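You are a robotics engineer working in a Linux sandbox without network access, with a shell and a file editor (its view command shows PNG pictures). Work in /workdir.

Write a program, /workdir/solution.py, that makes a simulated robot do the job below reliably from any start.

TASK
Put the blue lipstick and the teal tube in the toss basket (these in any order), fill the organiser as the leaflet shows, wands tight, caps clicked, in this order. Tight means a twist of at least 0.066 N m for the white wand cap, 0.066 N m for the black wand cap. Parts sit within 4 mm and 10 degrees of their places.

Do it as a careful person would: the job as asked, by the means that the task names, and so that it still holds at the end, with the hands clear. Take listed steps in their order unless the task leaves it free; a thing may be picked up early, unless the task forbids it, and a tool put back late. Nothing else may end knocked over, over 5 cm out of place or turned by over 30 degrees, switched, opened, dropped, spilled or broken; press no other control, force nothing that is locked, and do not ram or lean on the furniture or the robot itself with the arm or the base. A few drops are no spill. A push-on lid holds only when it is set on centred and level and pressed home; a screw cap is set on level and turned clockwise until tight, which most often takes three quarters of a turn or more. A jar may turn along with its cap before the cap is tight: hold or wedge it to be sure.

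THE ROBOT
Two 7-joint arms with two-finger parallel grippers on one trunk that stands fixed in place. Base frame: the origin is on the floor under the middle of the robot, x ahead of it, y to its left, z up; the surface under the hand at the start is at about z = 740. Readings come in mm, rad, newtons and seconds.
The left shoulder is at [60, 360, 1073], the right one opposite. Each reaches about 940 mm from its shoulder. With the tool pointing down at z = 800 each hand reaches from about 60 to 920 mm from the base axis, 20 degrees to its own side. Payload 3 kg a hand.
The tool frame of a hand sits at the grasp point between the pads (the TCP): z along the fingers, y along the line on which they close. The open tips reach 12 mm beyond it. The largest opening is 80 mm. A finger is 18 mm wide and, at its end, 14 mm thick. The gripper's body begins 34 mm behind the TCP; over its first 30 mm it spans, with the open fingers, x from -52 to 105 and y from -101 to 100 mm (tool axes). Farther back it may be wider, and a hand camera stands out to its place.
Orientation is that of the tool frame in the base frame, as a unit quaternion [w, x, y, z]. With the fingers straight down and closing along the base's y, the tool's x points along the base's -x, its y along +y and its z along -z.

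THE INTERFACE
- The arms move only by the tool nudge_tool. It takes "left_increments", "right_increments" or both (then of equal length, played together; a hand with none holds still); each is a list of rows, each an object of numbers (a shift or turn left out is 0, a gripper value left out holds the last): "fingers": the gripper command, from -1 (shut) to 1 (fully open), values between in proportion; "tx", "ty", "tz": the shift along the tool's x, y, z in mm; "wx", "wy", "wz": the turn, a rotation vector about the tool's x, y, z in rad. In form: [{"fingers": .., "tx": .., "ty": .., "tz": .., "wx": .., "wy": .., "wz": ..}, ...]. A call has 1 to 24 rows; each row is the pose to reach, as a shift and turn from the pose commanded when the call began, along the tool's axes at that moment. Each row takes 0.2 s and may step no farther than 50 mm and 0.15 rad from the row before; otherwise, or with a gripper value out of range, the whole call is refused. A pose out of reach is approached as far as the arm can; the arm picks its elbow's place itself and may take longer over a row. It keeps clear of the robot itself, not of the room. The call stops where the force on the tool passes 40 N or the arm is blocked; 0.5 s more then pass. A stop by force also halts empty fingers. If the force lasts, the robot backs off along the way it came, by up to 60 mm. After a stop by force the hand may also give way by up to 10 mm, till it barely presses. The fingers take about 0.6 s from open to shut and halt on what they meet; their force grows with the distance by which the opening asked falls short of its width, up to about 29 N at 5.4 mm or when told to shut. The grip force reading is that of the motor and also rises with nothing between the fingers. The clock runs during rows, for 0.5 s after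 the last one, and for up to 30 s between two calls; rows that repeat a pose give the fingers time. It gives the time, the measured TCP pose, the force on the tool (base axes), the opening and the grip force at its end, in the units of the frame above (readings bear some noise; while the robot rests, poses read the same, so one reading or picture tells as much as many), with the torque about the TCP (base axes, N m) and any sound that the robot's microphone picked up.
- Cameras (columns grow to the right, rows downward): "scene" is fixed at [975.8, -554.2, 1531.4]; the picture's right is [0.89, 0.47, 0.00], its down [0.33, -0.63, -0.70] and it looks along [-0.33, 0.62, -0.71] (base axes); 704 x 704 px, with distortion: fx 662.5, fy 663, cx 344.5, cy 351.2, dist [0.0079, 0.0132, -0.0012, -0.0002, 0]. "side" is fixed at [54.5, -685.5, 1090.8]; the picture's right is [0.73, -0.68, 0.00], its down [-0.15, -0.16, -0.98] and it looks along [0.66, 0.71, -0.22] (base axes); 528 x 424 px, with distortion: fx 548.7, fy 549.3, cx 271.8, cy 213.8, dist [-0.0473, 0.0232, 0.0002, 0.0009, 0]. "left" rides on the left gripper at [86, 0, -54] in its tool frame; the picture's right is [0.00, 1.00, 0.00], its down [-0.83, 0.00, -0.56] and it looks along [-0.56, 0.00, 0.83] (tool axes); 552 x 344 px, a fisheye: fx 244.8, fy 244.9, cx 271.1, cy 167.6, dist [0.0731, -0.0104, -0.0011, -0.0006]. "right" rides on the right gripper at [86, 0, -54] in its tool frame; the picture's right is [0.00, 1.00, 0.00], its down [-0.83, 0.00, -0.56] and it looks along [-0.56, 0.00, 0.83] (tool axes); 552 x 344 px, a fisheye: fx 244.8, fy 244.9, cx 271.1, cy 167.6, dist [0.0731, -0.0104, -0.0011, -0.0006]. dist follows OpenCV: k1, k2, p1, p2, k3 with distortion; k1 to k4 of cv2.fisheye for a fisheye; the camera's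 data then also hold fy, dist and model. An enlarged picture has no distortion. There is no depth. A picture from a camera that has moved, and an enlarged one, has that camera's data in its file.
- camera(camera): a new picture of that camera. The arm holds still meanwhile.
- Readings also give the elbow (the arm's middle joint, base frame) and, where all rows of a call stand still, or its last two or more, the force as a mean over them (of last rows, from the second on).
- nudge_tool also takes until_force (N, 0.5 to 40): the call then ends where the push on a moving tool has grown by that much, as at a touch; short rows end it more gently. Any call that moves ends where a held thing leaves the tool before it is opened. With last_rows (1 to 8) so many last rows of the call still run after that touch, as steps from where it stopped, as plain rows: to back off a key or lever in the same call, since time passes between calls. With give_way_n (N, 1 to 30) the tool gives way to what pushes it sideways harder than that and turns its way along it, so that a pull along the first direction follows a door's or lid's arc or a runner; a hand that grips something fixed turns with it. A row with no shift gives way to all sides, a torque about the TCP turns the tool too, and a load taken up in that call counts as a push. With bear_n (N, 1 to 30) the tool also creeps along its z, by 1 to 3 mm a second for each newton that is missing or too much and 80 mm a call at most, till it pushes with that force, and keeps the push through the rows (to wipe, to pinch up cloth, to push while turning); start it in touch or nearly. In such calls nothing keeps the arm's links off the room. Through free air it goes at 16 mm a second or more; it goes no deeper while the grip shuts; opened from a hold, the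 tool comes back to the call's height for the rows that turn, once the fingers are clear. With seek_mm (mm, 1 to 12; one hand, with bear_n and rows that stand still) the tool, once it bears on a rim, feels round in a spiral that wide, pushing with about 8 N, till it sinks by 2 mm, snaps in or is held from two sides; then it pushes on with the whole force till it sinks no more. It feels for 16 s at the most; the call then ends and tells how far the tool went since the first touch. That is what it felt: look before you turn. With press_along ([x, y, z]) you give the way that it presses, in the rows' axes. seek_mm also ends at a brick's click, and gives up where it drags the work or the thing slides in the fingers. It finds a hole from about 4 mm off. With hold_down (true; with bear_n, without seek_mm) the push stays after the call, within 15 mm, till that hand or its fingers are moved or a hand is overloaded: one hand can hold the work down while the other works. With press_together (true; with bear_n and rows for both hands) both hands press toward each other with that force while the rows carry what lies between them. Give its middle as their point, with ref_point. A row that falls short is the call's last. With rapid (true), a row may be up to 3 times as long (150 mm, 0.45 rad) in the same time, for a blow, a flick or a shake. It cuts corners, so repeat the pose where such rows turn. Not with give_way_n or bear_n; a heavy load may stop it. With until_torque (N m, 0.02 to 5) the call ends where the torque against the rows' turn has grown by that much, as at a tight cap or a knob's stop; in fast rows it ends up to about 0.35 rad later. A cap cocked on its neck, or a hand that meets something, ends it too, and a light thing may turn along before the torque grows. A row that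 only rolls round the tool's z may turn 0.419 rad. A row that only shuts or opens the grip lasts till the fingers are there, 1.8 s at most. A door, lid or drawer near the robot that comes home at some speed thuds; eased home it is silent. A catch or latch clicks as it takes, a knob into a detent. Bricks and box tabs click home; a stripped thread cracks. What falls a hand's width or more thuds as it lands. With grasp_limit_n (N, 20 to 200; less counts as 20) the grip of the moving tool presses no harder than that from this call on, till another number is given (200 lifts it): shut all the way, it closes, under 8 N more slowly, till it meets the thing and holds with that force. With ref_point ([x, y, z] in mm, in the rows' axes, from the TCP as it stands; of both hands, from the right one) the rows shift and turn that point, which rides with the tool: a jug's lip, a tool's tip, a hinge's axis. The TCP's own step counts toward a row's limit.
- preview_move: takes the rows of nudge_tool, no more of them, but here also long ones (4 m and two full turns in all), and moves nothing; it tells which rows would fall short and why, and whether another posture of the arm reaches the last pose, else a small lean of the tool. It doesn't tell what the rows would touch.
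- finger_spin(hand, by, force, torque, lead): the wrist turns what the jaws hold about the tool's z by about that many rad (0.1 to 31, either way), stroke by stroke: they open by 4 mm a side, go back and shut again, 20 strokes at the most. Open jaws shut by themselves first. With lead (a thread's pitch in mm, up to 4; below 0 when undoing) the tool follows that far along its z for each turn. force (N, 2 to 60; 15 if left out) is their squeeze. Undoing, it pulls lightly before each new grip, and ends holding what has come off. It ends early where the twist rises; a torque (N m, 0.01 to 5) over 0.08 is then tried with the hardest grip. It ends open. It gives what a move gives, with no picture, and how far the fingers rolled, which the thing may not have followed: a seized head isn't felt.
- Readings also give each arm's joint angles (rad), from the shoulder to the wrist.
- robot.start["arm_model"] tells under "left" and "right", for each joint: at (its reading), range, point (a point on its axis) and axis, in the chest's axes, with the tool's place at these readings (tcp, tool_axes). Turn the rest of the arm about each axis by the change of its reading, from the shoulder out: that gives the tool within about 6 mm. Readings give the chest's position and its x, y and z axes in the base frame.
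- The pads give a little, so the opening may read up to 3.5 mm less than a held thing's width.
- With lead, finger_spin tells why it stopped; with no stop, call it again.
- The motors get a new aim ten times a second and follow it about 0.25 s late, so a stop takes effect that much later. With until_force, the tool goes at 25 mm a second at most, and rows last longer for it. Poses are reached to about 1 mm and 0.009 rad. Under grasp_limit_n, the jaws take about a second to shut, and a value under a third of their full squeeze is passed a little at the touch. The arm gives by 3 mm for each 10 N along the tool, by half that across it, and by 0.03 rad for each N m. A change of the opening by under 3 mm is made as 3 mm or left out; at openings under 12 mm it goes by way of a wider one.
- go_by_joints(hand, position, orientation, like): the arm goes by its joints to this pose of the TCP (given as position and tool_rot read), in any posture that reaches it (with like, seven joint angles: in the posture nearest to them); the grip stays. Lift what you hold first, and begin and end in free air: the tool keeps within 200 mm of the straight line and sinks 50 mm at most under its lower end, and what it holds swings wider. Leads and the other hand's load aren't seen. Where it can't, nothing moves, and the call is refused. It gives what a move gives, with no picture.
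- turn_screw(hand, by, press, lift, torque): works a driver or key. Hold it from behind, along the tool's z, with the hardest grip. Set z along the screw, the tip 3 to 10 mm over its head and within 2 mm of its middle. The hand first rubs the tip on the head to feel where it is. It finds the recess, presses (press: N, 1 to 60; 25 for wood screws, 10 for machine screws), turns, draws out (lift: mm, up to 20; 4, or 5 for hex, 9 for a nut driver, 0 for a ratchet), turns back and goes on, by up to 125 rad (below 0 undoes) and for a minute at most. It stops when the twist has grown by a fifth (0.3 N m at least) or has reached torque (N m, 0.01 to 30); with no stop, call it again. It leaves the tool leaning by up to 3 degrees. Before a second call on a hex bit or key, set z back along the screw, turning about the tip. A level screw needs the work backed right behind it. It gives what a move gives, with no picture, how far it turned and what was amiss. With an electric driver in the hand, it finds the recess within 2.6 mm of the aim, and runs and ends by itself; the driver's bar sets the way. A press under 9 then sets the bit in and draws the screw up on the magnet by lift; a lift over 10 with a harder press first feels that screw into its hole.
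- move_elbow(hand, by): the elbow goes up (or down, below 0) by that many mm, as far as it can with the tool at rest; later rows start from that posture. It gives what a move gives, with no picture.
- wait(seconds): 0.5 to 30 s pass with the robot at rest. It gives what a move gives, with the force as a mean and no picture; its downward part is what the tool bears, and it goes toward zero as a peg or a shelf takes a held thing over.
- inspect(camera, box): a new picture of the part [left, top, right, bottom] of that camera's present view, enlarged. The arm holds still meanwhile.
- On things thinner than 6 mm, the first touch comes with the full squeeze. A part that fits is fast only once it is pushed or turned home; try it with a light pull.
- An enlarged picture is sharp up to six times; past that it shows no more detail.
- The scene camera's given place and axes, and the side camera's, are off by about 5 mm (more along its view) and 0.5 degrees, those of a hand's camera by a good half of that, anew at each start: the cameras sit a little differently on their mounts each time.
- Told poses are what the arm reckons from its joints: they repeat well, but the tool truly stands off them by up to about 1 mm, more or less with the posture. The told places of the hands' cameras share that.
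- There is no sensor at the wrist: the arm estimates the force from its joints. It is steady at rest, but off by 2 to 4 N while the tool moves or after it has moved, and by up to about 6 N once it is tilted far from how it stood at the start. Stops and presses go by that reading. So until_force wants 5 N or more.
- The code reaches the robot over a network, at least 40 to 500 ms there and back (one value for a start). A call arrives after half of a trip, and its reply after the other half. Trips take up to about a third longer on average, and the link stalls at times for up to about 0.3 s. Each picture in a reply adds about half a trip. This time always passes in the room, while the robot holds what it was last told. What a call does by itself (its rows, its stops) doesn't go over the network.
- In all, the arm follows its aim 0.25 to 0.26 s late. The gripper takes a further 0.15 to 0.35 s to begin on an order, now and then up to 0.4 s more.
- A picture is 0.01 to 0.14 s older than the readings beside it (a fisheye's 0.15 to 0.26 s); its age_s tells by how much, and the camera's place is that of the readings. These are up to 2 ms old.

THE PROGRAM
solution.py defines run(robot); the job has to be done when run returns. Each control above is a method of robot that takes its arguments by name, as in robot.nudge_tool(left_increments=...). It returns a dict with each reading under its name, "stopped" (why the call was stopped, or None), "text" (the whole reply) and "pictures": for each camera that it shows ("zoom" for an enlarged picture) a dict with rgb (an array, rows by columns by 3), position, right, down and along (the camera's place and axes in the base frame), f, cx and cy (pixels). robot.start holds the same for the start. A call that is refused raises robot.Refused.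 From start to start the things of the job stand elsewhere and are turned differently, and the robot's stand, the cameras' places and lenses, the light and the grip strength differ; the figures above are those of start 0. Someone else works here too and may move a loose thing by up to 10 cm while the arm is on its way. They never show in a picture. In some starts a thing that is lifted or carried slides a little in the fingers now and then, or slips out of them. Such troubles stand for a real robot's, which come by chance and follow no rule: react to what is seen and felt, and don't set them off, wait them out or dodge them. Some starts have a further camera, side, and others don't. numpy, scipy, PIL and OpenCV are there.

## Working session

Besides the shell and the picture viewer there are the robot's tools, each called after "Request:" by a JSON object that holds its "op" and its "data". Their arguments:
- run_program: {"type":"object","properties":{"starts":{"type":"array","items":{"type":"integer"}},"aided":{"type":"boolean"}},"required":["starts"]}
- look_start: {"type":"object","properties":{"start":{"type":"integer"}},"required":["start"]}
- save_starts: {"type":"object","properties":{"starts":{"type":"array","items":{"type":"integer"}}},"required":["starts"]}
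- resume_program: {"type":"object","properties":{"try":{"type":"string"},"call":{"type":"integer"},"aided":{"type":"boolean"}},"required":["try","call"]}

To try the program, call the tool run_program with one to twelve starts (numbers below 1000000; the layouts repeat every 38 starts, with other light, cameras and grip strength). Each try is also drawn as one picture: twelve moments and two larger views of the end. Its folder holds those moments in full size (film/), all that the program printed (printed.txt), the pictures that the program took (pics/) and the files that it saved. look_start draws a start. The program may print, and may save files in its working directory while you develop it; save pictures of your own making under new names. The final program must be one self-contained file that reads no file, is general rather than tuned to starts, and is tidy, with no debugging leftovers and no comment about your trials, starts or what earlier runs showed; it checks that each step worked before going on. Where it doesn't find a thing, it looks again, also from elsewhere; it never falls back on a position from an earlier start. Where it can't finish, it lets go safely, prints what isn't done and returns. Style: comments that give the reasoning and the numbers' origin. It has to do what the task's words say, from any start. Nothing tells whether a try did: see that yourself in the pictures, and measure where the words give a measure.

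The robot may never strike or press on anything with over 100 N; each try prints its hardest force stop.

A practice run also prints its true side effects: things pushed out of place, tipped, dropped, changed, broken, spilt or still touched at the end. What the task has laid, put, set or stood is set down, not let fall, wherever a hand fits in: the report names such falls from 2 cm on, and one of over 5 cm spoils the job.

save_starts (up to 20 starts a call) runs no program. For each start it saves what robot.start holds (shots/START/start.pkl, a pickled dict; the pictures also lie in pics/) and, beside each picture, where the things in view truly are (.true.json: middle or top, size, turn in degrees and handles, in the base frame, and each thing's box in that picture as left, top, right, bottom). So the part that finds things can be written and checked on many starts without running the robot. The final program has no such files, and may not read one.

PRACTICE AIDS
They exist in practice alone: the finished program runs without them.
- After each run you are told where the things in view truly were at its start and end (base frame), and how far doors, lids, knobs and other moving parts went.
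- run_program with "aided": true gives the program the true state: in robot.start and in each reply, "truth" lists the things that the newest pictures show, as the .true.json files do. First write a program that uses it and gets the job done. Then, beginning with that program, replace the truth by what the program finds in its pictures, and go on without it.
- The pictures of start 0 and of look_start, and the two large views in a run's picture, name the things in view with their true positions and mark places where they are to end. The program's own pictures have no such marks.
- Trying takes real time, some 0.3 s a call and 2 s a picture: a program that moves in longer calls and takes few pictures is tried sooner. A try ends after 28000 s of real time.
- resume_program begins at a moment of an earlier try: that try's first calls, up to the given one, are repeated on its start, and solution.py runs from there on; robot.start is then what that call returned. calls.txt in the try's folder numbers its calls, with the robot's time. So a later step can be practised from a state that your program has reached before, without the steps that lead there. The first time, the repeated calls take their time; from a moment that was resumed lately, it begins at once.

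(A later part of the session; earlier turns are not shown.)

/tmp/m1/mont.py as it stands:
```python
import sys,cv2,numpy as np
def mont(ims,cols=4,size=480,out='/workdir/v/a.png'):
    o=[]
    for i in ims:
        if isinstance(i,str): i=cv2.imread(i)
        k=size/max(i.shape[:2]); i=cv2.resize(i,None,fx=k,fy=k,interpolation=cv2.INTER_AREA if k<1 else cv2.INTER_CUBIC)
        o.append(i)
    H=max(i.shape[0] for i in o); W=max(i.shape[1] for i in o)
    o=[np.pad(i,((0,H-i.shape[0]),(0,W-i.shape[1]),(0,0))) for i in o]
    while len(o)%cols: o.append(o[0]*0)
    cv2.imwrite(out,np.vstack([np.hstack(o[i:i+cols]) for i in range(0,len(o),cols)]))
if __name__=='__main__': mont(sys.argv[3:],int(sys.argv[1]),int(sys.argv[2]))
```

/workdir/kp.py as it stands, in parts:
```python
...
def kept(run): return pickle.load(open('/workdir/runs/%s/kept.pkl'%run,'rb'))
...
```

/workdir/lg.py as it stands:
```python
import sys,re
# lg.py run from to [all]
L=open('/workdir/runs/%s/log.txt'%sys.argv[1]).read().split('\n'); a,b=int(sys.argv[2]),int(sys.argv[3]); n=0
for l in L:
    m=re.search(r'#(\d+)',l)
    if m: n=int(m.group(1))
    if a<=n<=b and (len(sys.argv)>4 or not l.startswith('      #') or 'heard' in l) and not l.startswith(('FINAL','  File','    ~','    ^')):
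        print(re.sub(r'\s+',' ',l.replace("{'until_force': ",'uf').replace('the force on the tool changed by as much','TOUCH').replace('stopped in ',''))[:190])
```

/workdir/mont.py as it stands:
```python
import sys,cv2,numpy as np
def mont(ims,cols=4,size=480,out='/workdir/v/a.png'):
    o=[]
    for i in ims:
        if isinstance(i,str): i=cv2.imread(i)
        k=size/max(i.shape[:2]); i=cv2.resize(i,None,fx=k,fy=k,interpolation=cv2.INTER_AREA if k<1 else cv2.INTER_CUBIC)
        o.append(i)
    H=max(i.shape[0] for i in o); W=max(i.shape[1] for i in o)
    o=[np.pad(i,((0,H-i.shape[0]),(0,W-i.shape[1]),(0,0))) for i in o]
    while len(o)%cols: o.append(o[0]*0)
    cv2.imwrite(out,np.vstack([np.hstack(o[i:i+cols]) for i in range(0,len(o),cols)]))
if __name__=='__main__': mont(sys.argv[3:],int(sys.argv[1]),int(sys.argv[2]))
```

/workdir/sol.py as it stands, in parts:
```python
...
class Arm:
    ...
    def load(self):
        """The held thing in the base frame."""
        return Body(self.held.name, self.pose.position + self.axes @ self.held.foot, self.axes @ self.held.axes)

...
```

```bash
cd /workdir && python - <<'E'
import pickle
k=pickle.load(open('runs/023_start23/kept.pkl','rb'))
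print(len(k),[ (x['tag'],x['n']) for x in k][:60])
T=k[-1]['T']
for n,t in T.items(): print(n,t)
E
grep -A12 "grip teal tube" runs/02[0-3]*/log.txt | grep gripped | cut -c1-100; cat sh.py; cat mock.py | head -150
```

```text
81 [('examine', 74), ('examine', 79), ('examine_load', 87), ('examine', 87), ('examine', 99), ('examine', 103), ('survey2', 154), ('survey2', 154), ('survey2', 154), ('survey2', 154), ('survey2', 154), ('survey2', 154), ('survey2', 154), ('survey2', 154), ('survey2', 154), ('survey2', 154), ('survey2', 154), ('survey2', 154), ('examine', 158), ('examine', 162), ('examine', 173), ('examine', 177), ('examine', 181), ('survey3', 228), ('survey3', 228), ('survey3', 228), ('survey3', 228), ('survey3', 228), ('survey3', 228), ('survey3', 228), ('survey3', 228), ('survey3', 228), ('survey3', 228), ('survey3', 228), ('survey3', 228), ('examine', 232), ('examine', 237), ('survey4', 285), ('survey4', 285), ('survey4', 285), ('survey4', 285), ('survey4', 285), ('survey4', 285), ('survey4', 285), ('survey4', 285), ('survey4', 285), ('survey4', 285), ('survey4', 285), ('survey4', 285), ('examine', 289), ('examine', 293), ('survey5', 345), ('survey5', 345), ('survey5', 345), ('survey5', 345), ('survey5', 345), ('survey5', 345), ('survey5', 345), ('survey5', 345), ('survey5', 345)]
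blue lipstick {'name': 'blue lipstick', 'centre': [619.0, -228.0, 772.0], 'size': [20.0, 20.0, 60.0], 'yaw': 74.0, 'tilt': 0, 'foot_top_z': [742.0, 802.0]}
toss basket {'name': 'toss basket', 'top': [643.0, -229.0, 742.0], 'size': [108.0, 61.0], 'yaw': -1.0}
teal tube {'name': 'teal tube', 'centre': [502.0, -93.0, 746.0], 'size': [27.0, 19.0, 82.0], 'yaw': -101.0, 'tilt': 98, 'foot_top_z': [731.0, 762.0]}
marble organiser {'name': 'marble organiser', 'centre': [543.0, 197.0, 755.0], 'size': [180.0, 100.0, 30.0], 'yaw': -167.0, 'tilt': 0, 'foot_top_z': [740.0, 770.0]}
gold satin lipstick {'name': 'gold satin lipstick', 'centre': [702.0, 198.0, 774.0], 'size': [20.0, 20.0, 68.0], 'yaw': 107.0, 'tilt': 0, 'foot_top_z': [740.0, 808.0]}
black satin lipstick {'name': 'black satin lipstick', 'centre': [740.0, 69.0, 774.0], 'size': [20.0, 20.0, 68.0], 'yaw': 45.0, 'tilt': 0, 'foot_top_z': [740.0, 808.0]}
red satin lipstick {'name': 'red satin lipstick', 'centre': [679.0, 105.0, 774.0], 'size': [20.0, 20.0, 68.0], 'yaw': 103.0, 'tilt': 0, 'foot_top_z': [740.0, 808.0]}
green satin lipstick {'name': 'green satin lipstick', 'centre': [635.0, 452.0, 778.0], 'size': [20.0, 20.0, 76.0], 'yaw': 33.0, 'tilt': 0, 'foot_top_z': [740.0, 816.0]}
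pink lip cream {'name': 'pink lip cream', 'centre': [512.0, 38.0, 773.0], 'size': [19.0, 19.0, 66.0], 'yaw': -55.0, 'tilt': 0, 'foot_top_z': [740.0, 806.0]}
orange lip cream {'name': 'orange lip cream', 'centre': [620.0, -89.0, 789.0], 'size': [19.0, 19.0, 98.0], 'yaw': -90.0, 'tilt': 0, 'foot_top_z': [740.0, 838.0]}
purple lip cream {'name': 'purple lip cream', 'centre': [533.0, -150.0, 773.0], 'size': [19.0, 19.0, 66.0], 'yaw': -106.0, 'tilt': 0, 'foot_top_z': [740.0, 806.0]}
brown lip cream {'name': 'brown lip cream', 'centre': [809.0, -71.0, 789.0], 'size': [19.0, 19.0, 98.0], 'yaw': -58.0, 'tilt': 0, 'foot_top_z': [740.0, 838.0]}
gold lipstick cap {'name': 'gold lipstick cap', 'centre': [724.0, 24.0, 762.0], 'size': [20.0, 20.0, 44.0], 'yaw': -44.0, 'tilt': 0, 'foot_top_z': [740.0, 784.0]}
black lipstick cap {'name': 'black lipstick cap', 'centre': [370.0, 9.0, 762.0], 'size': [20.0, 20.0, 44.0], 'yaw': 126.0, 'tilt': 0, 'foot_top_z': [740.0, 784.0]}
red lipstick cap {'name': 'red lipstick cap', 'centre': [665.0, 379.0, 762.0], 'size': [20.0, 20.0, 44.0], 'yaw': -138.0, 'tilt': 0, 'foot_top_z': [740.0, 784.0]}
white wand cap {'name': 'white wand cap', 'centre': [752.0, -53.0, 795.0], 'size': [19.0, 19.0, 86.0], 'yaw': -86.0, 'tilt': 0, 'foot_top_z': [752.0, 838.0]}
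runs/022_start16/log.txt-  gripped True 10.6
runs/022_start23/log.txt-  gripped False 22.4
runs/022_start28/log.txt-  gripped True 10.1
runs/022_start29/log.txt-  gripped True 10.3
runs/022_start29/log.txt-  gripped True 9.7
runs/022_start34/log.txt-  gripped True 9.6
runs/022_start34/log.txt-  gripped True 9.9
runs/022_start5/log.txt-  gripped True 10.3
runs/022_start5/log.txt-  gripped True 10.3
runs/022_start7/log.txt-  gripped True 10.7
runs/023_start0/log.txt-  gripped True 10.1
runs/023_start0/log.txt-  gripped True 9.8
runs/023_start16/log.txt-  gripped True 10.6
runs/023_start22/log.txt-  gripped True 10.4
runs/023_start23/log.txt-  gripped False 21.8
runs/023_start23/log.txt-  gripped False 20.6
runs/023_start28/log.txt-  gripped True 9.9
runs/023_start36/log.txt-  gripped True 10.7
runs/023_start5/log.txt-  gripped True 10.3
runs/023_start5/log.txt-  gripped True 9.9
runs/023_start8/log.txt-  gripped True 9.9
runs/023_start8/log.txt-  gripped True 9.9
# sh.py run n1 n2 ... : overlay of kept views with those call numbers
from kp import *
K=kept(sys.argv[1]); ims=[]
for k in K:
    if str(k['n']) in sys.argv[2:] or k['tag'] in sys.argv[2:]:
        v=kview(k); B=[Body(*b) for b in k['bodies']]; O=[Body(*b) for b in k['others']]
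        if ims and ims[-1][0]==k['n'] and k['bodies']: ims[-1][2]+=B[-1:]
        else: ims.append([k['n'],v,B[-1:],O])
mont([overlay(v,B,O) for n,v,B,O in ims],'v/sh.png',cols=min(3,len(ims)),size=520) if 0 else None
out=[cv2.resize(overlay(v,B,O),(520,520) if v.rgb.shape[0]==v.rgb.shape[1] else (520,324)) for n,v,B,O in ims]
while len(out)%min(3,len(out)): out.append(out[0]*0)
c=min(3,len(out)); cv2.imwrite('v/sh.png',np.vstack([np.hstack(out[i:i+c]) for i in range(0,len(out),c)]))
"""Dry run of the job logic: kinematic robot, true vision.  mock.py [-s slip-prob] [-m move-prob] [-v] starts"""
import sys,time,pickle,random,traceback,numpy as np
import sol; from sol import *
from dev import truth,start
from off import tbodies
LL=pickle.load(open('/workdir/leaflets.pkl','rb'))
class Refused(Exception): pass
class V:
    def __init__(s,p,tool,*a): s.picture=p; s.tool=tool; s.rgb=p['rgb']; s.eye=tool[0]+tool[1]@EYE
    def remount(s,m): pass
    def project(s,p): return np.full(np.shape(p)[:-1]+(2,),100.)
    def shows(s,p): return np.ones(np.shape(p)[:-1],bool)
class Fake:
    Refused=Refused
    def __init__(s,n,slip,move,rnd):
        s.start=start(n%38); s.rnd=rnd; s.slip=slip; s.move=move; B=s.B=tbodies(truth(n%38)); s.calls=0; s.events=[]; s.grips=[]; s.grabbed=0
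        B['stand']=Body('stand',B['white wand cap'].point((22.5,0,-12)),B['white wand cap'].axes); B['black wand cap']=wand_in(B['stand'],'black wand cap')
        s.leaflet=(LL[n%38][n%38 in(7,13,15,22,25,26,28)][0],np.eye(3)); s.sheet=leaflet_points(*s.leaflet); s.first=dict(B)
        s.P={h:np.array(s.start[h+'_position'],float) for h in HANDS}; s.R={h:np.diag([-1.,1,-1]) for h in HANDS}; s.gap={h:80. for h in HANDS}; s.held={}; s.turned={}; s.snapped=set(); s.tight=set()
        s.pic={'rgb':np.full((344,552,3),150,np.uint8)}
    def reply(s,stopped=None,text=''):
        s.calls+=1; r={'stopped':stopped,'text':text,'pictures':{'zoom':s.pic,'left':s.pic,'right':s.pic}}
        for h in HANDS: r.update({h+'_position':s.P[h].copy(),h+'_tool_rot':np.roll(Rotation.from_matrix(s.R[h]).as_quat(),1),h+'_finger_gap':s.gap[h],h+'_joint angles':[0]*7,h+'_ft_force':[0,0,0],h+'_moment':[0,0,0]})
        return r
    def wait(s,**k): return s.reply()
    camera=inspect=wait
    def floor(s,b):
        if b.lying: return TABLE+GIRTH,None
        for n,o in s.B.items():
            if n==b.name: continue
            if b.name in WANDS and 'cream' in n and np.linalg.norm((o.foot-b.foot)[:2])<3: return o.foot[2]+SEAT-3.7*min(s.turned.get(b.name,0),540)/540,n
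            if b.name in CAPS and 'lipstick' in n and np.linalg.norm((o.foot-b.foot)[:2])<3: return o.foot[2]+32,n
        for n,z in(('stand',12),('organiser',10),('basket',2)):
            if s.B[n].distance(np.r_[b.foot[:2],TABLE+5])<0: return TABLE+z,n
        return TABLE,None
    def spot(s,b,r):
        for _ in range(200):
            p=np.r_[b.foot[:2]+[s.rnd.uniform(-r,r),s.rnd.uniform(-r,r)],TABLE+GIRTH*b.lying]; c=resting(b.name,p,s.rnd.uniform(-180,180),b.lying)
            if p[0]>350 and not under_leaflet(s.leaflet,c.skin,0).any() and all(o.distance(c.skin).min()>1 for n,o in s.B.items() if n!=b.name): return c
    def nudge_tool(s,left_increments=None,right_increments=None,until_force=None,until_torque=None,grasp_limit_n=None):
        h='left' if left_increments else 'right'; rows=left_increments or right_increments; P0,R0=s.P[h].copy(),s.R[h].copy(); text=''; assert 1<=len(rows)<=24
        arm=s.job.arms[HANDS.index(h)]
        for row in rows:
            P=P0+R0@[row.get(k,0) for k in('tx','ty','tz')]; R=R0@Rotation.from_rotvec([row.get(k,0) for k in('wx','wy','wz')]).as_matrix()
            assert np.linalg.norm(P-s.P[h])<=50 and Rotation.from_matrix(R.T@s.R[h]).magnitude()<=.15,'row too long'
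            if 'fingers' in row:
                assert -1<=row['fingers']<=1; g=40*(row['fingers']+1)
                if h in s.held and g>s.gap[h]:
                    b=s.B[s.held.pop(h).name]; z,base=s.floor(b)
                    if b.foot[2]-z>3: s.events.append('DROP %s %.0f'%(b.name,b.foot[2]-z))
                    s.B[b.name]=resting(b.name,(*b.foot[:2],z),b.yaw,b.lying) if b.name!='stand' else b
                if g==0 and h not in s.held:
                    n=min(s.B,key=lambda n:s.B[n].distance(P+5*R[:,2])+5*(n in('basket','organiser','stand')))
                    if s.B[n].distance(P+5*R[:,2])<4:
                        b=s.B[n]; s.held[h]=Body(n,(b.foot-P)@R,R.T@b.axes); g=b.kind.width-.6; s.grabbed=s.calls; s.grips.append(n)
                        s.lose=s.calls+s.rnd.randint(3,6) if s.rnd.random()<s.slip and s.floor(b)[1] in(None,'stand') else -1
                    else: s.events.append('MISS')
                if g or h not in s.held: s.gap[h]=g
            stop=None
            if h in s.held:
                H=s.held[h]; b=Body(H.name,P+R@H.foot,R@H.axes); z,base=s.floor(b); old=s.B[H.name]
                if H.name in WANDS and base and 'cream' in base and b.foot[2]<z+3:
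                    s.turned[H.name]=s.turned.get(H.name,0)+wrap(old.yaw-b.yaw)
                    if s.turned[H.name]>558: s.tight.add(H.name); stop='torque' if until_torque else None
                elif b.foot[2]<z-1.5 and not until_force: s.events.append('RAM '+H.name)
                if b.foot[2]<z and until_force:
                    P=P+(z-b.foot[2])*Z; b=b.moved((z-b.foot[2])*Z); stop='touch'
                    if H.name in CAPS and base and until_force>15 and H.name not in s.snapped: text='heard: snap'; s.snapped.add(H.name)
                s.B[H.name]=b
                if H.name=='stand':
                    for w in WANDS:
                        if old.distance(s.B[w].foot)<0: s.B[w]=wand_in(b,w)
                if s.calls==s.lose:
                    del s.held[h]; s.gap[h]=0; s.B[H.name]=s.spot(resting(H.name,b.foot,0,True),70) or s.spot(resting(H.name,b.foot,0,True),150); stop='the held thing left the tool'; s.events.append('slip '+H.name)
            hooked=h not in s.held and s.B['organiser'].distance(s.P[h]+10*R[:,2])<0 or h not in s.held and s.B['organiser'].distance(P+10*R[:,2])<0
            if hooked and abs(P[2]-s.P[h][2])<.3:
                s.B['organiser']=s.B['organiser'].moved((P-s.P[h])*(1,1,0))
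                for n,o in s.B.items():
                    if n!='organiser' and s.B['organiser'].distance(o.skin).min()<0: s.events.append('DRAGHIT '+n)
            s.P[h],s.R[h]=P,R
            pose=Pose(P,arm.pose.yaw+wrap(bearing(R[:,1])-90-arm.pose.yaw),math.degrees(math.atan2(-R[2,0],-R[2,2])))
            if arm.stretch(pose)>722 or abs(arm.twist(pose))>170: s.events.append('REACH %d %d'%(arm.stretch(pose),arm.twist(pose)))
            if P[2]<1010:
                me=s.held[h].name if h in s.held else None
                for n,o in s.B.items():
                    if n!=me and np.linalg.norm(o.foot-P)<300 and not(me=='stand' and n in WANDS) and not(n=='organiser' and not me and s.B[n].distance(P+14*R[:,2])<0 and not any(s.floor(b)[1]=='organiser' for k,b in s.B.items() if k in LOOSE)):
                        if clearances(pose,hand_boxes(s.gap[h]),o.skin).min()<-.5: s.events.append('HIT %s #%d box %d'%(n,s.calls-s.grabbed,clearances(pose,hand_boxes(s.gap[h]),o.skin).argmin()))
                        if me and n not in(s.floor(s.B[me])[1],'organiser' if me in WANDS or me in CAPS else '') and np.linalg.norm(o.foot-s.B[me].foot)<150 and o.distance(s.B[me].skin).min()<-.5 and not(n=='basket' and me in TOSS): s.events.append('LOADHIT '+n)
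                if clearances(pose,hand_boxes(s.gap[h]),s.sheet).min()<-3: s.events.append('HIT leaflet')
            if stop: return s.reply(stop,text)
        return s.reply(None,text)
def stub(F):
    G=sol.__dict__; B=F.B
    def fit(views,body,others,reach,spin=4,head_start=0):
        t=B[body.name]
        if F.move and len(views)==1 and reach==8 and body.name in LOOSE and F.floor(t)[1] is None and body.name not in [b.name for b in F.held.values()] and F.rnd.random()<F.move: t=B[body.name]=F.spot(t,70) or t; F.events.append('moved '+t.name)
        if body.kind.period and not t.lying and not body.lying: t=resting(t.name,t.foot,body.yaw+wrap(t.yaw-body.yaw,body.kind.period))
        return Fit(t,.8,[]) if np.linalg.norm(t.middle-body.middle)<1.4*reach and t.lying==body.lying else Fit(body,.1,[])
    grid=table_grid(np.arange(370,900,10.),np.arange(-350,500,10.)).reshape(-1,3); grid=grid[~under_leaflet(F.leaflet,grid,40)]
    G.update(View=V,fit_resting=fit,fit_held=lambda v,load,o,p:Fit(load,.8,[]),find_big=lambda v,n,c,k:[(1,B[n])],calibrate=lambda v,o:(np.zeros(6),o),facing_front=lambda v,o:o,
        find_stand=lambda *a:Fit(B['stand'],.8,[]),fit_big=lambda v,n,*a:Fit(B[n],.8,[]),fit_stand=lambda v,b,o,r:fit(v,b,o,r),find_leaflet=lambda v:F.leaflet,open_places=lambda *a:grid,looks_like=lambda v,b:.7*(np.linalg.norm(B[b.name].middle-b.middle)<4),
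        find_standing=lambda v,names,*a:{n:(.6,B[n]) for n in names if not B[n].lying and F.floor(B[n])[1] is None},find_lying=lambda v,n,*a:[(.6,B[n])]*B[n].lying,
        find_clutter=lambda *a:(np.zeros((0,3)),grid),area_in_basket=lambda v,n,b:300*(F.floor(B[n])[1]=='basket'))
def go(n,slip,move,verbose):
    F=Fake(n,slip,move,random.Random(n)); stub(F); t0=time.time(); legs=[]
    init=Job.__init__; route=Room.route
    def i2(j,r): init(j,r); F.job=j
    def r2(room,name,*a):
        g,p=route(room,name,*a)
        if room is F.job.room and p.arm and (p.cost>4 or verbose): legs.append('%s>%s %s%d:%.1f'%(name,'lie' if g.lying else g.base,p.arm.hand[0],p.pose.tilt,p.cost))
        return g,p
    Job.__init__=i2; Room.route=r2; out=[]; sol.print=lambda *a:out.append(' '.join(map(str,a)))
    try: sol.run(F)
    except Trouble as e: out.append('END '+str(e))
    except Exception: out.append(traceback.format_exc()[-700:])
    finally: Job.__init__=init; Room.route=route
    ok=[x for x in ORDER if F.floor(F.B[x])[1]==BASES[x] and (x not in WANDS or x in F.tight) and (x not in CAPS or x in F.snapped)]
    off={x:round(np.linalg.norm(F.B[x].foot-F.first[x].foot)) for x in('stand','organiser') if np.linalg.norm(F.B[x].foot-F.first[x].foot)>2}
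    print(n,'%d/15'%len(ok),F.calls,'calls %.0fs'%(time.time()-t0),off or '',list(dict.fromkeys(F.events))[:12],'extra',[g for g in dict.fromkeys(F.grips) if F.grips.count(g)>1 and g not in WANDS],list(dict.fromkeys(legs)),[o for o in dict.fromkeys(out) if 'slipped' not in o and 'not seen where' not in o and 'All is' not in o],flush=True)
if __name__=='__main__':
    a=sys.argv[1:]; opt=lambda k:float(a.pop(a.index(k)+1)) if k in a else 0
    slip,move=opt('-s'),opt('-m')
    for n in a:
        if n[0]!='-': go(int(n),slip,move,'-v' in a)
```

```bash
cd /workdir && grep -n "^==\|TROUBLE\|grip\|put to\|~~\|!!\|basket area" runs/022_start23/log.txt | cut -c1-170 | head -30; grep -A8 "grip teal tube" runs/022_start23/log.txt | cut -c1-200;  grep -A14 "grip teal tube" runs/01[4-9]*/log.txt | grep "grasp_limit" | sed 's/.*runs/runs/' | cut -c1-160; cat kp.py; cat off.py | head -40
```

```text
36:== #73 t=126 blue lipstick
39:  grip blue lipstick left [717.  335.3 793. ] yaw -27 tilt 15 cost 1.0
46:  gripped True 14.2
48:  put to basket [ 619.5 -229.   742. ]
60:  basket area blue lipstick 112
61:== #97 t=207 teal tube
65:  grip teal tube left [836.1 242.9 798. ] yaw -13 tilt 25 cost 3.2
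72:  gripped False 22.4
74:  put to basket [ 668.4 -229.2  742. ]
86:  basket area teal tube 560
87:== #124 t=268 pink lip cream
91:  grip pink lip cream left [512.7  38.3 793. ] yaw -56 tilt 0 cost 0.2
98:  gripped True 18.2
100:  put to organiser [607.5 185.8 750. ]
102:   ~~ #138 slid pink lip cream [-0.1  0.7 -3.3] tilt 0 expected 0 foot z 866 held 3s
120:== #156 t=318 orange lip cream
124:  grip orange lip cream left [619.3 -89.8 830. ] yaw -90 tilt 0 cost 0.3
132:  gripped True 18.5
134:  put to organiser [568.2 176.5 750. ]
153:== #190 t=374 purple lip cream
157:  grip purple lip cream left [ 532.8 -150.2  793. ] yaw -106 tilt 30 cost 1.0
166:  gripped True 18.4
168:  put to organiser [529.8 168.  750. ]
187:== #224 t=435 brown lip cream
191:  grip brown lip cream right [808.3 -71.9 830. ] yaw 32 tilt 15 cost 0.9
198:  gripped True 18.4
200:  put to organiser [490.3 158.8 750. ]
219:== #258 t=488 white wand cap
222:  grip white wand cap right [751.8 -53.7 832. ] yaw 94 tilt 0 cost 0.8
229:  gripped True 18.5
  grip teal tube left [836.1 242.9 798. ] yaw -13 tilt 25 cost 3.2
      #103 l 3 rows  f=-0.12 [800.1, 260.5, 889.8] y-30 F [0.3, 0.0, 1.3] M -0.12 gap 35.0 J 0.1 0.0 0.2 -0.6 e1265 
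      #104 l 8 rows   [836.0, 242.5, 847.3] y-13 F [-0.1, 0.2, 1.3] M -0.19 gap 35.0 J 0.2 -0.1 0.2 -0.2 e1218 
    #107 examine teal tube q 0.73 shift [-0.2  0.9  0. ] err [ 0.9  0.8 -0. ] dyaw -2 ttilt 0 like 0.93
      #108 l 1 rows   [836.2, 243.8, 846.4] y-16 F [-0.7, -0.4, 1.2] M -0.2 gap 35.0 J 0.2 -0.0 0.2 -0.3 e1217 
      #109 l 10 rows {'until_force': 8}  [835.7, 244.2, 797.4] y-16 F [-0.6, 0.2, 1.1] M 0.0 gap 35.0 J 0.2 -0.0 0.2 -0.3 e1187 
      #110 l 3 rows {'grasp_limit_n': 20} f=-1.00 [835.8, 244.2, 797.4] y-16 F [-0.5, 0.2, 1.2] M 0.0 gap 22.4 J 0.2 -0.0 0.2 -0.3 e1187 
  gripped False 22.4
      #112 l 3 rows   [834.9, 244.2, 816.7] y-16 F [0.2, -0.7, -0.5] M -0.18 gap 22.4 J 0.2 -0.0 0.2 -0.3 e1200 
from sol import *
import pickle,sys,time,glob
from mont import mont
np.set_printoptions(precision=1,suppress=True,linewidth=200)
TN={'gold cap':'gold lipstick cap','black cap':'black lipstick cap','red cap':'red lipstick cap','gold lipstick':'gold satin lipstick','black lipstick':'black satin lipstick','red lipstick':'red satin lipstick','green lipstick':'green satin lipstick','organiser':'marble organiser','basket':'toss basket'}
def kept(run): return pickle.load(open('/workdir/runs/%s/kept.pkl'%run,'rb'))
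def kview(k):
    p=dict(k['pic']); p['rgb']=cv2.imdecode(p['rgb'],1); v=View(p,k['tool'],k['white'],np.zeros(6)); v.eye,v.axes=k['eye'],k['axes']; v.usable=v._usable(); return v
def tcentre(k,name):
    t=k['T'].get(TN.get(name,name)); return None if not t else np.array(t.get('centre') or t['top'])
def overlay(v,bodies,others=(),gain=1.3):
    im=cv2.convertScaleAbs(v.picture['rgb'][...,::-1].copy(),alpha=gain)
    for b,c in zip(bodies,((0,255,0),(0,0,255),(255,0,0),(0,255,255))):
        for p in v.project(visible_edges(v,b,[o for o in others if o.name!=b.name])[0]): cv2.circle(im,(int(p[0]),int(p[1])),1,c,-1)
    return im
import sys,time,pickle,glob,numpy as np,cv2
import sol; from sol import *
from dev import data,truth,loadpic
from mont import mont
np.set_printoptions(precision=2,suppress=True,linewidth=200)
def tname(n): return {'gold cap':'gold lipstick cap','black cap':'black lipstick cap','red cap':'red lipstick cap','gold lipstick':'gold satin lipstick','black lipstick':'black satin lipstick','red lipstick':'red satin lipstick','green lipstick':'green satin lipstick','organiser':'marble organiser','basket':'toss basket'}.get(n,n)
def tbodies(T):
    B={}
    for n in KINDS:
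        t=T.get(tname(n))
        if t: B[n]=Body(n,[*(t.get('centre') or t['top'])[:2],t['foot_top_z'][0] if 'foot_top_z' in t else 740],turn(Z,t['yaw']))
    return B
def overlay(v,bodies,others=(),k=1,flip=True):
    im=cv2.convertScaleAbs(cv2.resize(v.picture['rgb'][...,::-1],None,fx=k,fy=k,interpolation=cv2.INTER_CUBIC),alpha=1.25)
    for b,c in zip(bodies,[(0,255,0),(255,128,0),(0,0,255),(255,0,255)]*9):
        p,t=visible_edges(v,b,[o for o in others if o.name!=b.name])
        for q in v.project(p): cv2.circle(im,tuple(np.rint(((q+.5)*k-.5)*8).astype(int)),8,c,-1,cv2.LINE_AA,3)
    return im[::-1,::-1].copy() if flip else im
def oldviews(f):
    M=pickle.load(open('mounts.pkl','rb')); d=data(f); W={}
    for h in HANDS:
        W[h]=np.median(np.concatenate([r['pic']['rgb'][60:220:4,100:450:4].reshape(-1,3) for r in d['rec'] if r['kind']=='survey' and r['hand']==h]),0)
    for r in d['rec']: r['v']=View(r['pic'],(*r['pose'],80),W[r['hand']],M[f,r['hand']])
    return d
def newviews(f,cal=True):
    d=data(f); M=pickle.load(open('mounts.pkl','rb'))
    W={h:np.median(np.concatenate([r['pic']['rgb'][60:220:4,100:450:4].reshape(-1,3) for r in d['rec'] if r['kind']=='survey' and r['hand']==h]),0) for h in HANDS}
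    for r in d['rec']: r['v']=View(r['pic'],r['tool'],W[r['hand']],M.get((f,r['hand']),np.zeros(6)) if cal else np.zeros(6))
    return d
```

View /workdir/runs/023_start23/film.png

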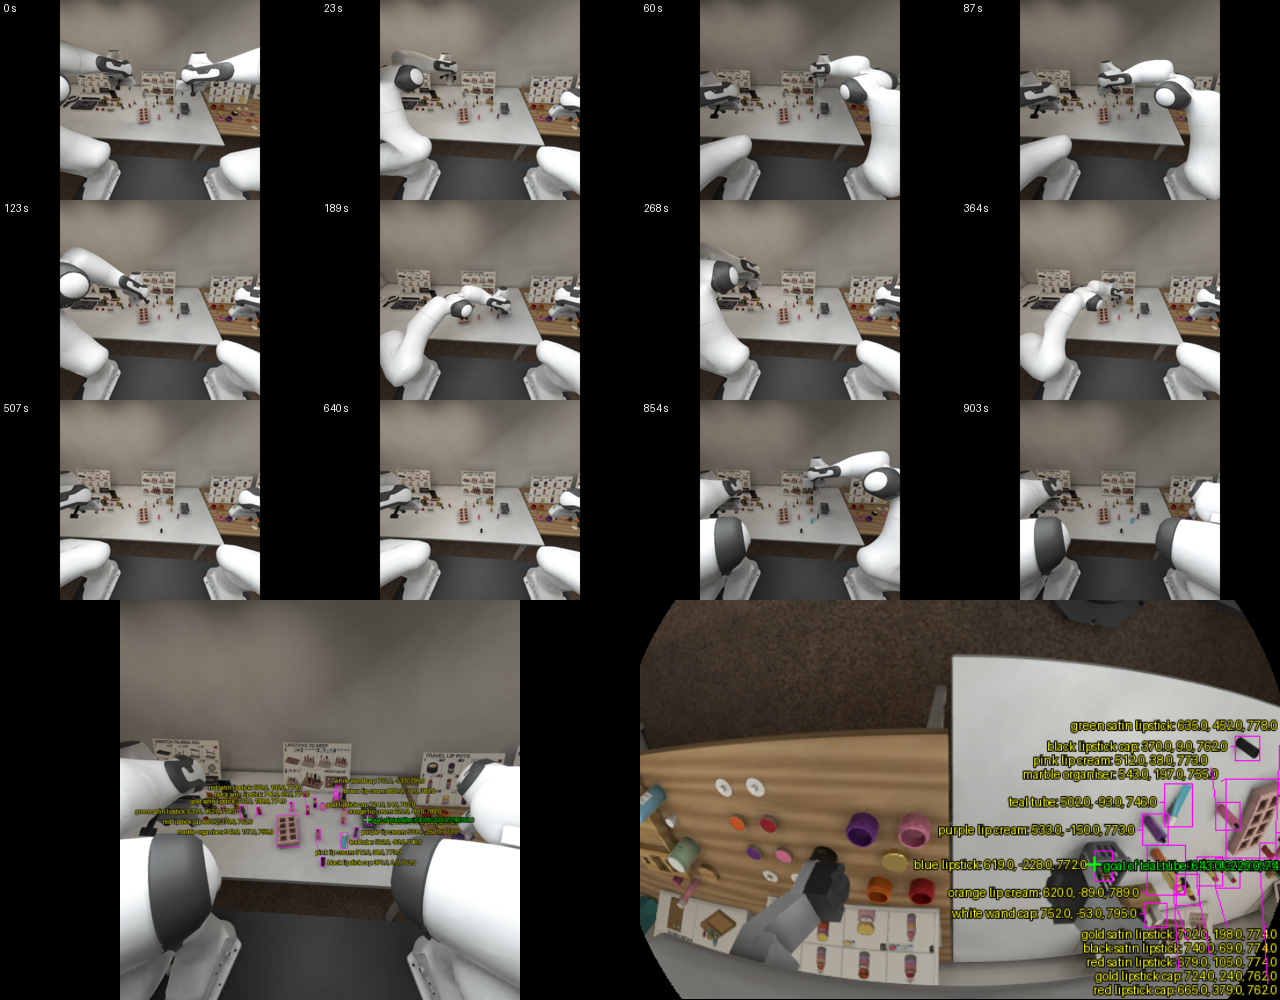

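```bash
cd /workdir && grep -h -B7 "fell short" runs/02[0-3]*/log.txt | cut -c1-190 | grep -v "^    #" | head -70; grep -n "examine green lipstick\|examine gold cap\|examine black cap" runs/023_start0/log.txt | cut -c1-80
```

```text
      #636 l 22 rows   [331.6, 500.8, 1028.9] y-0 F [-1.5, 0.1, 0.8] M 0.05 gap 24.8 J -0.4 -0.1 -0.0 -0.4 e1361 
      #637 r 20 rows   [807.0, -61.1, 889.8] y30 F [-0.2, 0.2, 5.1] M -0.13 gap 24.7 J -0.0 0.5 -0.7 0.2 e1209 
  grip gold cap right [885.7 -15.8 783. ] yaw 207 tilt -47 cost 5.4
      #641 r 3 rows  f=-0.26 [807.1, -61.3, 890.0] y30 F [-0.1, 0.2, 5.2] M -0.13 gap 29.6 J -0.0 0.5 -0.7 0.2 e1209 
      #642 r 24 rows   [806.6, -52.0, 874.5] y-205 F [0.1, 2.2, 1.9] M -0.11 gap 29.6 J 0.0 0.7 -1.1 -1.8 e1163 
      #643 r 15 rows   [888.5, -16.7, 813.9] y-153 F [1.5, 1.6, 6.3] M 0.01 gap 29.6 J 0.1 0.8 -1.2 -2.8 e1012 
  TROUBLE #645 the right arm fell short of a pose
--
  gripped True 18.5
      #235 r 3 rows   [370.3, 129.4, 812.4] y-188 F [0.1, -1.7, -1.7] M -0.24 gap 18.5 J 0.4 0.6 0.1 -2.2 e1264 
  put to organiser [719.6 -46.1 750. ]
      #236 r 18 rows   [720.7, -110.1, 918.3] y90 F [0.8, 0.1, 0.4] M -0.05 gap 18.5 J -0.0 0.4 0.4 -1.6 e1283 
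      #239 r 9 rows   [721.2, -45.1, 839.3] y89 F [-0.3, 0.4, 14.2] M -0.18 gap 18.5 J 0.1 0.3 0.4 -1.5 e1231 
  TROUBLE #240 the right arm fell short of a pose
676:    #731 examine green lipstick q 0.88 shift [ 0.3  0.6 -0. ] err [ 0.  1. -
680:    #735 examine green lipstick q 0.80 shift [ 0.3  0.  -0. ] err [ 0.3  1.1
704:    #758 examine green lipstick q 0.85 shift [-1.5  0.  -0. ] err [-1.3  0.5
707:    #761 examine gold cap q 0.88 shift [ 1.1  0.2 -0. ] err [-0.1  1.  -0. ]
711:    #765 examine gold cap q 0.83 shift [-0.3 -0.1 -0. ] err [-0.5  0.8 -0. ]
756:    #806 examine gold cap q 0.87 shift [-1.3  1.1  0. ] err [-1.   0.6 -0. ]
759:    #810 examine black cap q 0.87 shift [ 0.2  0.1 -0. ] err [ 0.2  0.5 -0. 
763:    #814 examine black cap q 0.73 shift [-0.3  0.1 -0. ] err [-0.1  0.7 -0. 
795:    #844 examine black cap q 0.85 shift [-1.   0.1 -0. ] err [-0.6  1.1 -0. 
```

```bash
cd /workdir && python lg.py 023_start36 195 300 a | grep -v "^ #2[4-9][0-9] [lr] \(1[0-9]\|[0-9]\) rows \[" | head -70; python sh.py 023_start0 731 735 761 765 810 814
```

```text
 #195 r 2 rows uf6} [721.1, -6.5, 854.1] y89 F [-0.8, -0.7, 1.7] M 0.09 gap 18.5 J 0.1 0.7 -0.6 -0.8 e1183 
 #196 r 8 rows uf6} [720.2, -6.8, 840.1] y89 F [-0.4, -0.9, 2.7] M 0.07 gap 18.5 J 0.1 0.6 -0.6 -0.8 e1178 ['row 8 (right hand): the force on the tool changed by as muc']
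 lower (0, 0) above -0.2 tip off [-0.6 -0.5] yaw 89 tilt 1 err [-0.3 0.2 -0.2] dyaw 0 ttilt 1
 #197 r 3 rows f=-0.39 [720.2, -6.8, 840.1] y89 F [-0.2, -0.9, 2.2] M 0.06 gap 24.4 J 0.1 0.6 -0.6 -0.8 e1178 
 #198 r 4 rows [720.5, -6.8, 875.5] y89 F [1.4, -0.4, 0.1] M -0.05 gap 24.4 J 0.0 0.7 -0.6 -0.8 e1196 
 #200 examine orange lip cream q 0.83 shift [-0.1 0.1 -0. ] err [-0.6 0.6 -0. ] dyaw 0 ttilt 0 like 0.05
== #200 t=363 purple lip cream
 #201 r 14 rows [743.0, -129.3, 890.6] y30 F [1.1, 0.5, 1.2] M 0.07 gap 24.4 J -0.2 0.5 -0.5 0.1 e1270 
 #203 examine purple lip cream q 0.82 shift [0.5 0.9 0. ] err [ 1.3 1.8 -0. ] dyaw 0 ttilt 0 like 0.15
 grip purple lip cream right [ 780.3 -107.2 793. ] yaw 32 tilt 0 cost 5.8
 #204 r 3 rows f=-0.17 [743.0, -129.3, 890.5] y30 F [1.1, 0.4, 1.1] M 0.07 gap 33.7 J -0.2 0.5 -0.5 0.1 e1270 
 #205 r 8 rows [780.1, -107.0, 830.7] y32 F [0.3, -2.1, 1.4] M 0.0 gap 33.7 J 0.1 0.4 -0.4 -0.0 e1167 
 #207 examine purple lip cream q 0.80 shift [-0.8 -0.4 -0. ] err [ 0.5 1.4 -0. ] dyaw 0 ttilt 0 like 0.13
 #208 r 1 rows [779.9, -108.0, 829.2] y32 F [2.0, -1.4, 1.4] M 0.09 gap 33.7 J 0.1 0.4 -0.4 -0.0 e1169 
 #209 r 8 rows uf8} [779.1, -107.6, 792.7] y33 F [-0.3, -1.0, 1.3] M 0.09 gap 33.7 J 0.1 0.4 -0.5 -0.0 e1147 
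 #210 r 3 rows {'grasp_limit_n': 200} f=-1.00 [779.0, -107.6, 792.7] y33 F [-0.3, -1.1, 1.3] M 0.07 gap 21.5 J 0.1 0.4 -0.5 -0.0 e1147 
 gripped False 21.5
 #212 r 3 rows [779.2, -107.5, 812.5] y33 F [0.6, -0.8, -1.5] M 0.02 gap 21.5 J 0.1 0.4 -0.4 -0.0 e1158 
 put to None [370. 130. 740.]
 #213 r 18 rows [369.9, 131.0, 820.8] y-261 F [0.2, -1.2, 2.2] M 0.09 gap 21.5 J 0.3 0.7 -0.7 -0.3 e1285 
 #214 r 13 rows uf6} [370.2, 130.9, 792.8] y-261 F [0.5, -1.3, 2.5] M 0.08 gap 21.5 J 0.3 0.7 -0.8 -0.2 e1269 ['row 12 (right hand): the force on the tool changed by as mu']
 lower (0, 0) above 0.1 tip off [0.5 1.1] yaw 99 tilt -0 err [-0.7 1.2 0.1] dyaw -1 ttilt 1
 #215 r 3 rows f=-0.31 [370.3, 130.9, 792.8] y-261 F [0.6, -1.4, 2.1] M 0.09 gap 27.4 J 0.3 0.7 -0.8 -0.2 e1269 
 #216 r 5 rows [369.7, 130.7, 834.3] y-261 F [0.7, -0.8, -1.5] M 0.1 gap 27.4 J 0.3 0.8 -0.7 -0.3 e1293 
 #219 examine purple lip cream q 0.79 shift [ 0.4 -1.3 -0. ] err [-0.1 -0.1 -0. ] dyaw 3 ttilt 0 like 0.19
 #220 r 20 rows [329.8, -500.0, 1029.7] y-0 F [1.3, 0.5, -0.4] M 0.06 gap 27.4 J -0.7 0.3 0.2 -0.7 e1354 
 #221 l 18 rows [371.1, 129.7, 890.1] y-90 F [1.3, 0.3, 0.7] M 0.19 gap 24.4 J 0.4 0.2 0.1 -1.0 e1396 
 #223 examine purple lip cream q 0.82 shift [ 0.3 -0.3 0. ] err [ 0.2 -0.5 -0. ] dyaw -1 ttilt 0 like 0.47
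 grip purple lip cream right [371.2 129.5 793. ] yaw 171 tilt 30 cost 1.1
 #224 r 3 rows f=-0.27 [329.9, -499.9, 1029.7] y-0 F [0.4, 0.6, 1.3] M 0.15 gap 30.3 J -0.7 0.3 0.2 -0.7 e1354 
 #225 l 17 rows [330.8, 499.6, 1031.2] y-0 F [-0.6, -1.8, 0.9] M 0.06 gap 24.4 J -0.4 -0.1 -0.1 -0.4 e1360 
 #226 r 24 rows [367.5, 77.1, 872.9] y-203 F [1.4, -2.4, 0.9] M -0.3 gap 30.3 J 0.2 0.6 0.3 -2.1 e1333 
 #227 r 5 rows [371.5, 129.8, 831.6] y-189 F [0.3, -1.3, 1.7] M -0.23 gap 30.3 J 0.3 0.6 0.1 -2.2 e1275 
 #230 examine purple lip cream q 0.79 shift [-0.3 -0.2 0. ] err [-0.1 -0.7 0. ] dyaw 1 ttilt 0 like 0.72
 #231 r 1 rows [371.8, 129.0, 829.5] y-188 F [1.6, -1.4, 2.6] M -0.02 gap 30.3 J 0.3 0.6 0.1 -2.2 e1272 
 #232 r 8 rows uf8} [370.0, 129.5, 792.9] y-188 F [1.5, -0.6, 0.8] M -0.12 gap 30.3 J 0.4 0.6 0.1 -2.2 e1252 
 #233 r 3 rows {'grasp_limit_n': 200} f=-1.00 [370.3, 129.3, 793.0] y-188 F [0.4, -0.3, 1.1] M -0.07 gap 18.5 J 0.4 0.6 0.1 -2.2 e1252 
 gripped True 18.5
 #235 r 3 rows [370.3, 129.4, 812.4] y-188 F [0.1, -1.7, -1.7] M -0.24 gap 18.5 J 0.4 0.6 0.1 -2.2 e1264 
 put to organiser [719.6 -46.1 750. ]
 #236 r 18 rows [720.7, -110.1, 918.3] y90 F [0.8, 0.1, 0.4] M -0.05 gap 18.5 J -0.0 0.4 0.4 -1.6 e1283 
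 #238 examine_load purple lip cream q 0.68 shift [ 0. -0.2 -0. ] err [-0.5 1.1 0.4] dyaw 1 ttilt 0 like 0.25
 #238 examine organiser q 0.85 shift [ 0.8 0.2 -0. ] err [ 0.6 0.4 -0. ] dyaw 0 ttilt 0 
 #239 r 9 rows [721.2, -45.1, 839.3] y89 F [-0.3, 0.4, 14.2] M -0.18 gap 18.5 J 0.1 0.3 0.4 -1.5 e1231 
 TROUBLE #240 the right arm fell short of a pose
 put to None [370. 130. 740.]
 #244 r 13 rows uf6} [369.3, 129.0, 793.1] y-231 F [-0.4, -2.1, 3.4] M -0.15 gap 18.5 J 0.3 0.6 0.4 -1.9 e1280 ['row 12 (right hand): the force on the tool changed by as mu']
 lower (0, 0) above 0.1 tip off [ 0.1 -1.7] yaw 129 tilt 30 err [-0.1 0.3 0.1] dyaw 0 ttilt 0
 #245 r 3 rows f=-0.39 [369.3, 129.1, 793.1] y-231 F [-0.5, -2.0, 2.8] M -0.15 gap 24.4 J 0.3 0.6 0.4 -1.8 e1280 
 #248 examine purple lip cream q 0.78 shift [-0.7 -0.2 0. ] err [-0.6 0.1 0. ] dyaw 1 ttilt 0 like 0.60
 #249 l 3 rows f=1.00 [330.7, 499.8, 1030.8] y-0 F [-1.3, -0.3, -0.3] M -0.03 gap 79.9 J -0.4 -0.1 -0.1 -0.4 e1360 
 #250 r 23 rows [330.7, -500.5, 1029.6] y0 F [1.6, -0.9, 1.0] M 0.09 gap 24.4 J -1.0 0.5 0.4 -0.8 e1335 
 #260 l 24 rows [699.7, 385.5, 1000.3] y75 F [0.7, 0.2, 0.9] M 0.18 gap 79.9 J -0.1 0.1 -0.0 1.3 e1342 
 #270 r 3 rows f=1.00 [330.6, -500.6, 1029.6] y0 F [-1.2, -1.1, 1.3] M 0.03 gap 79.9 J -1.0 0.5 0.4 -0.8 e1337 
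 unwind #279 right [-0.262, -0.777, -0.218, 2.857, -0.178, 1.051, -0.328] []
 #284 r 24 rows [700.0, -95.0, 999.9] y75 F [0.8, -0.4, 1.5] M 0.13 gap 79.9 J -0.2 0.8 -0.5 -0.7 e1289 
 renew organiser q 0.68 err [-0.1 0.1 0. ] dyaw 0 ttilt 0
 renew basket q 0.86 err [ 0.9 1.1 -2. ] dyaw -1 ttilt None
 renew stand q 0.76 
 found [814.2 -68. 740. ] missing [] []
== #293 t=546 purple lip cream
 #297 examine purple lip cream q 0.72 shift [ 0.3 0.1 -0. ] err [0. 0.2 0. ] dyaw -1 ttilt 0 like 0.20
 grip purple lip cream right [370. 128.2 802. ] yaw 128 tilt 5 cost 2.4
 #298 r 3 rows f=-0.27 [330.4, -499.9, 1028.2] y-0 F [0.1, -0.3, 1.5] M 0.12 gap 30.0 J -0.4 -0.1 -0.1 -0.4 e1358 
 #300 r 23 rows [367.5, 127.8, 830.7] y-232 F [0.2, 0.0, 1.9] M 0.05 gap 30.0 J 0.7 0.3 -0.1 -1.2 e1317 
```

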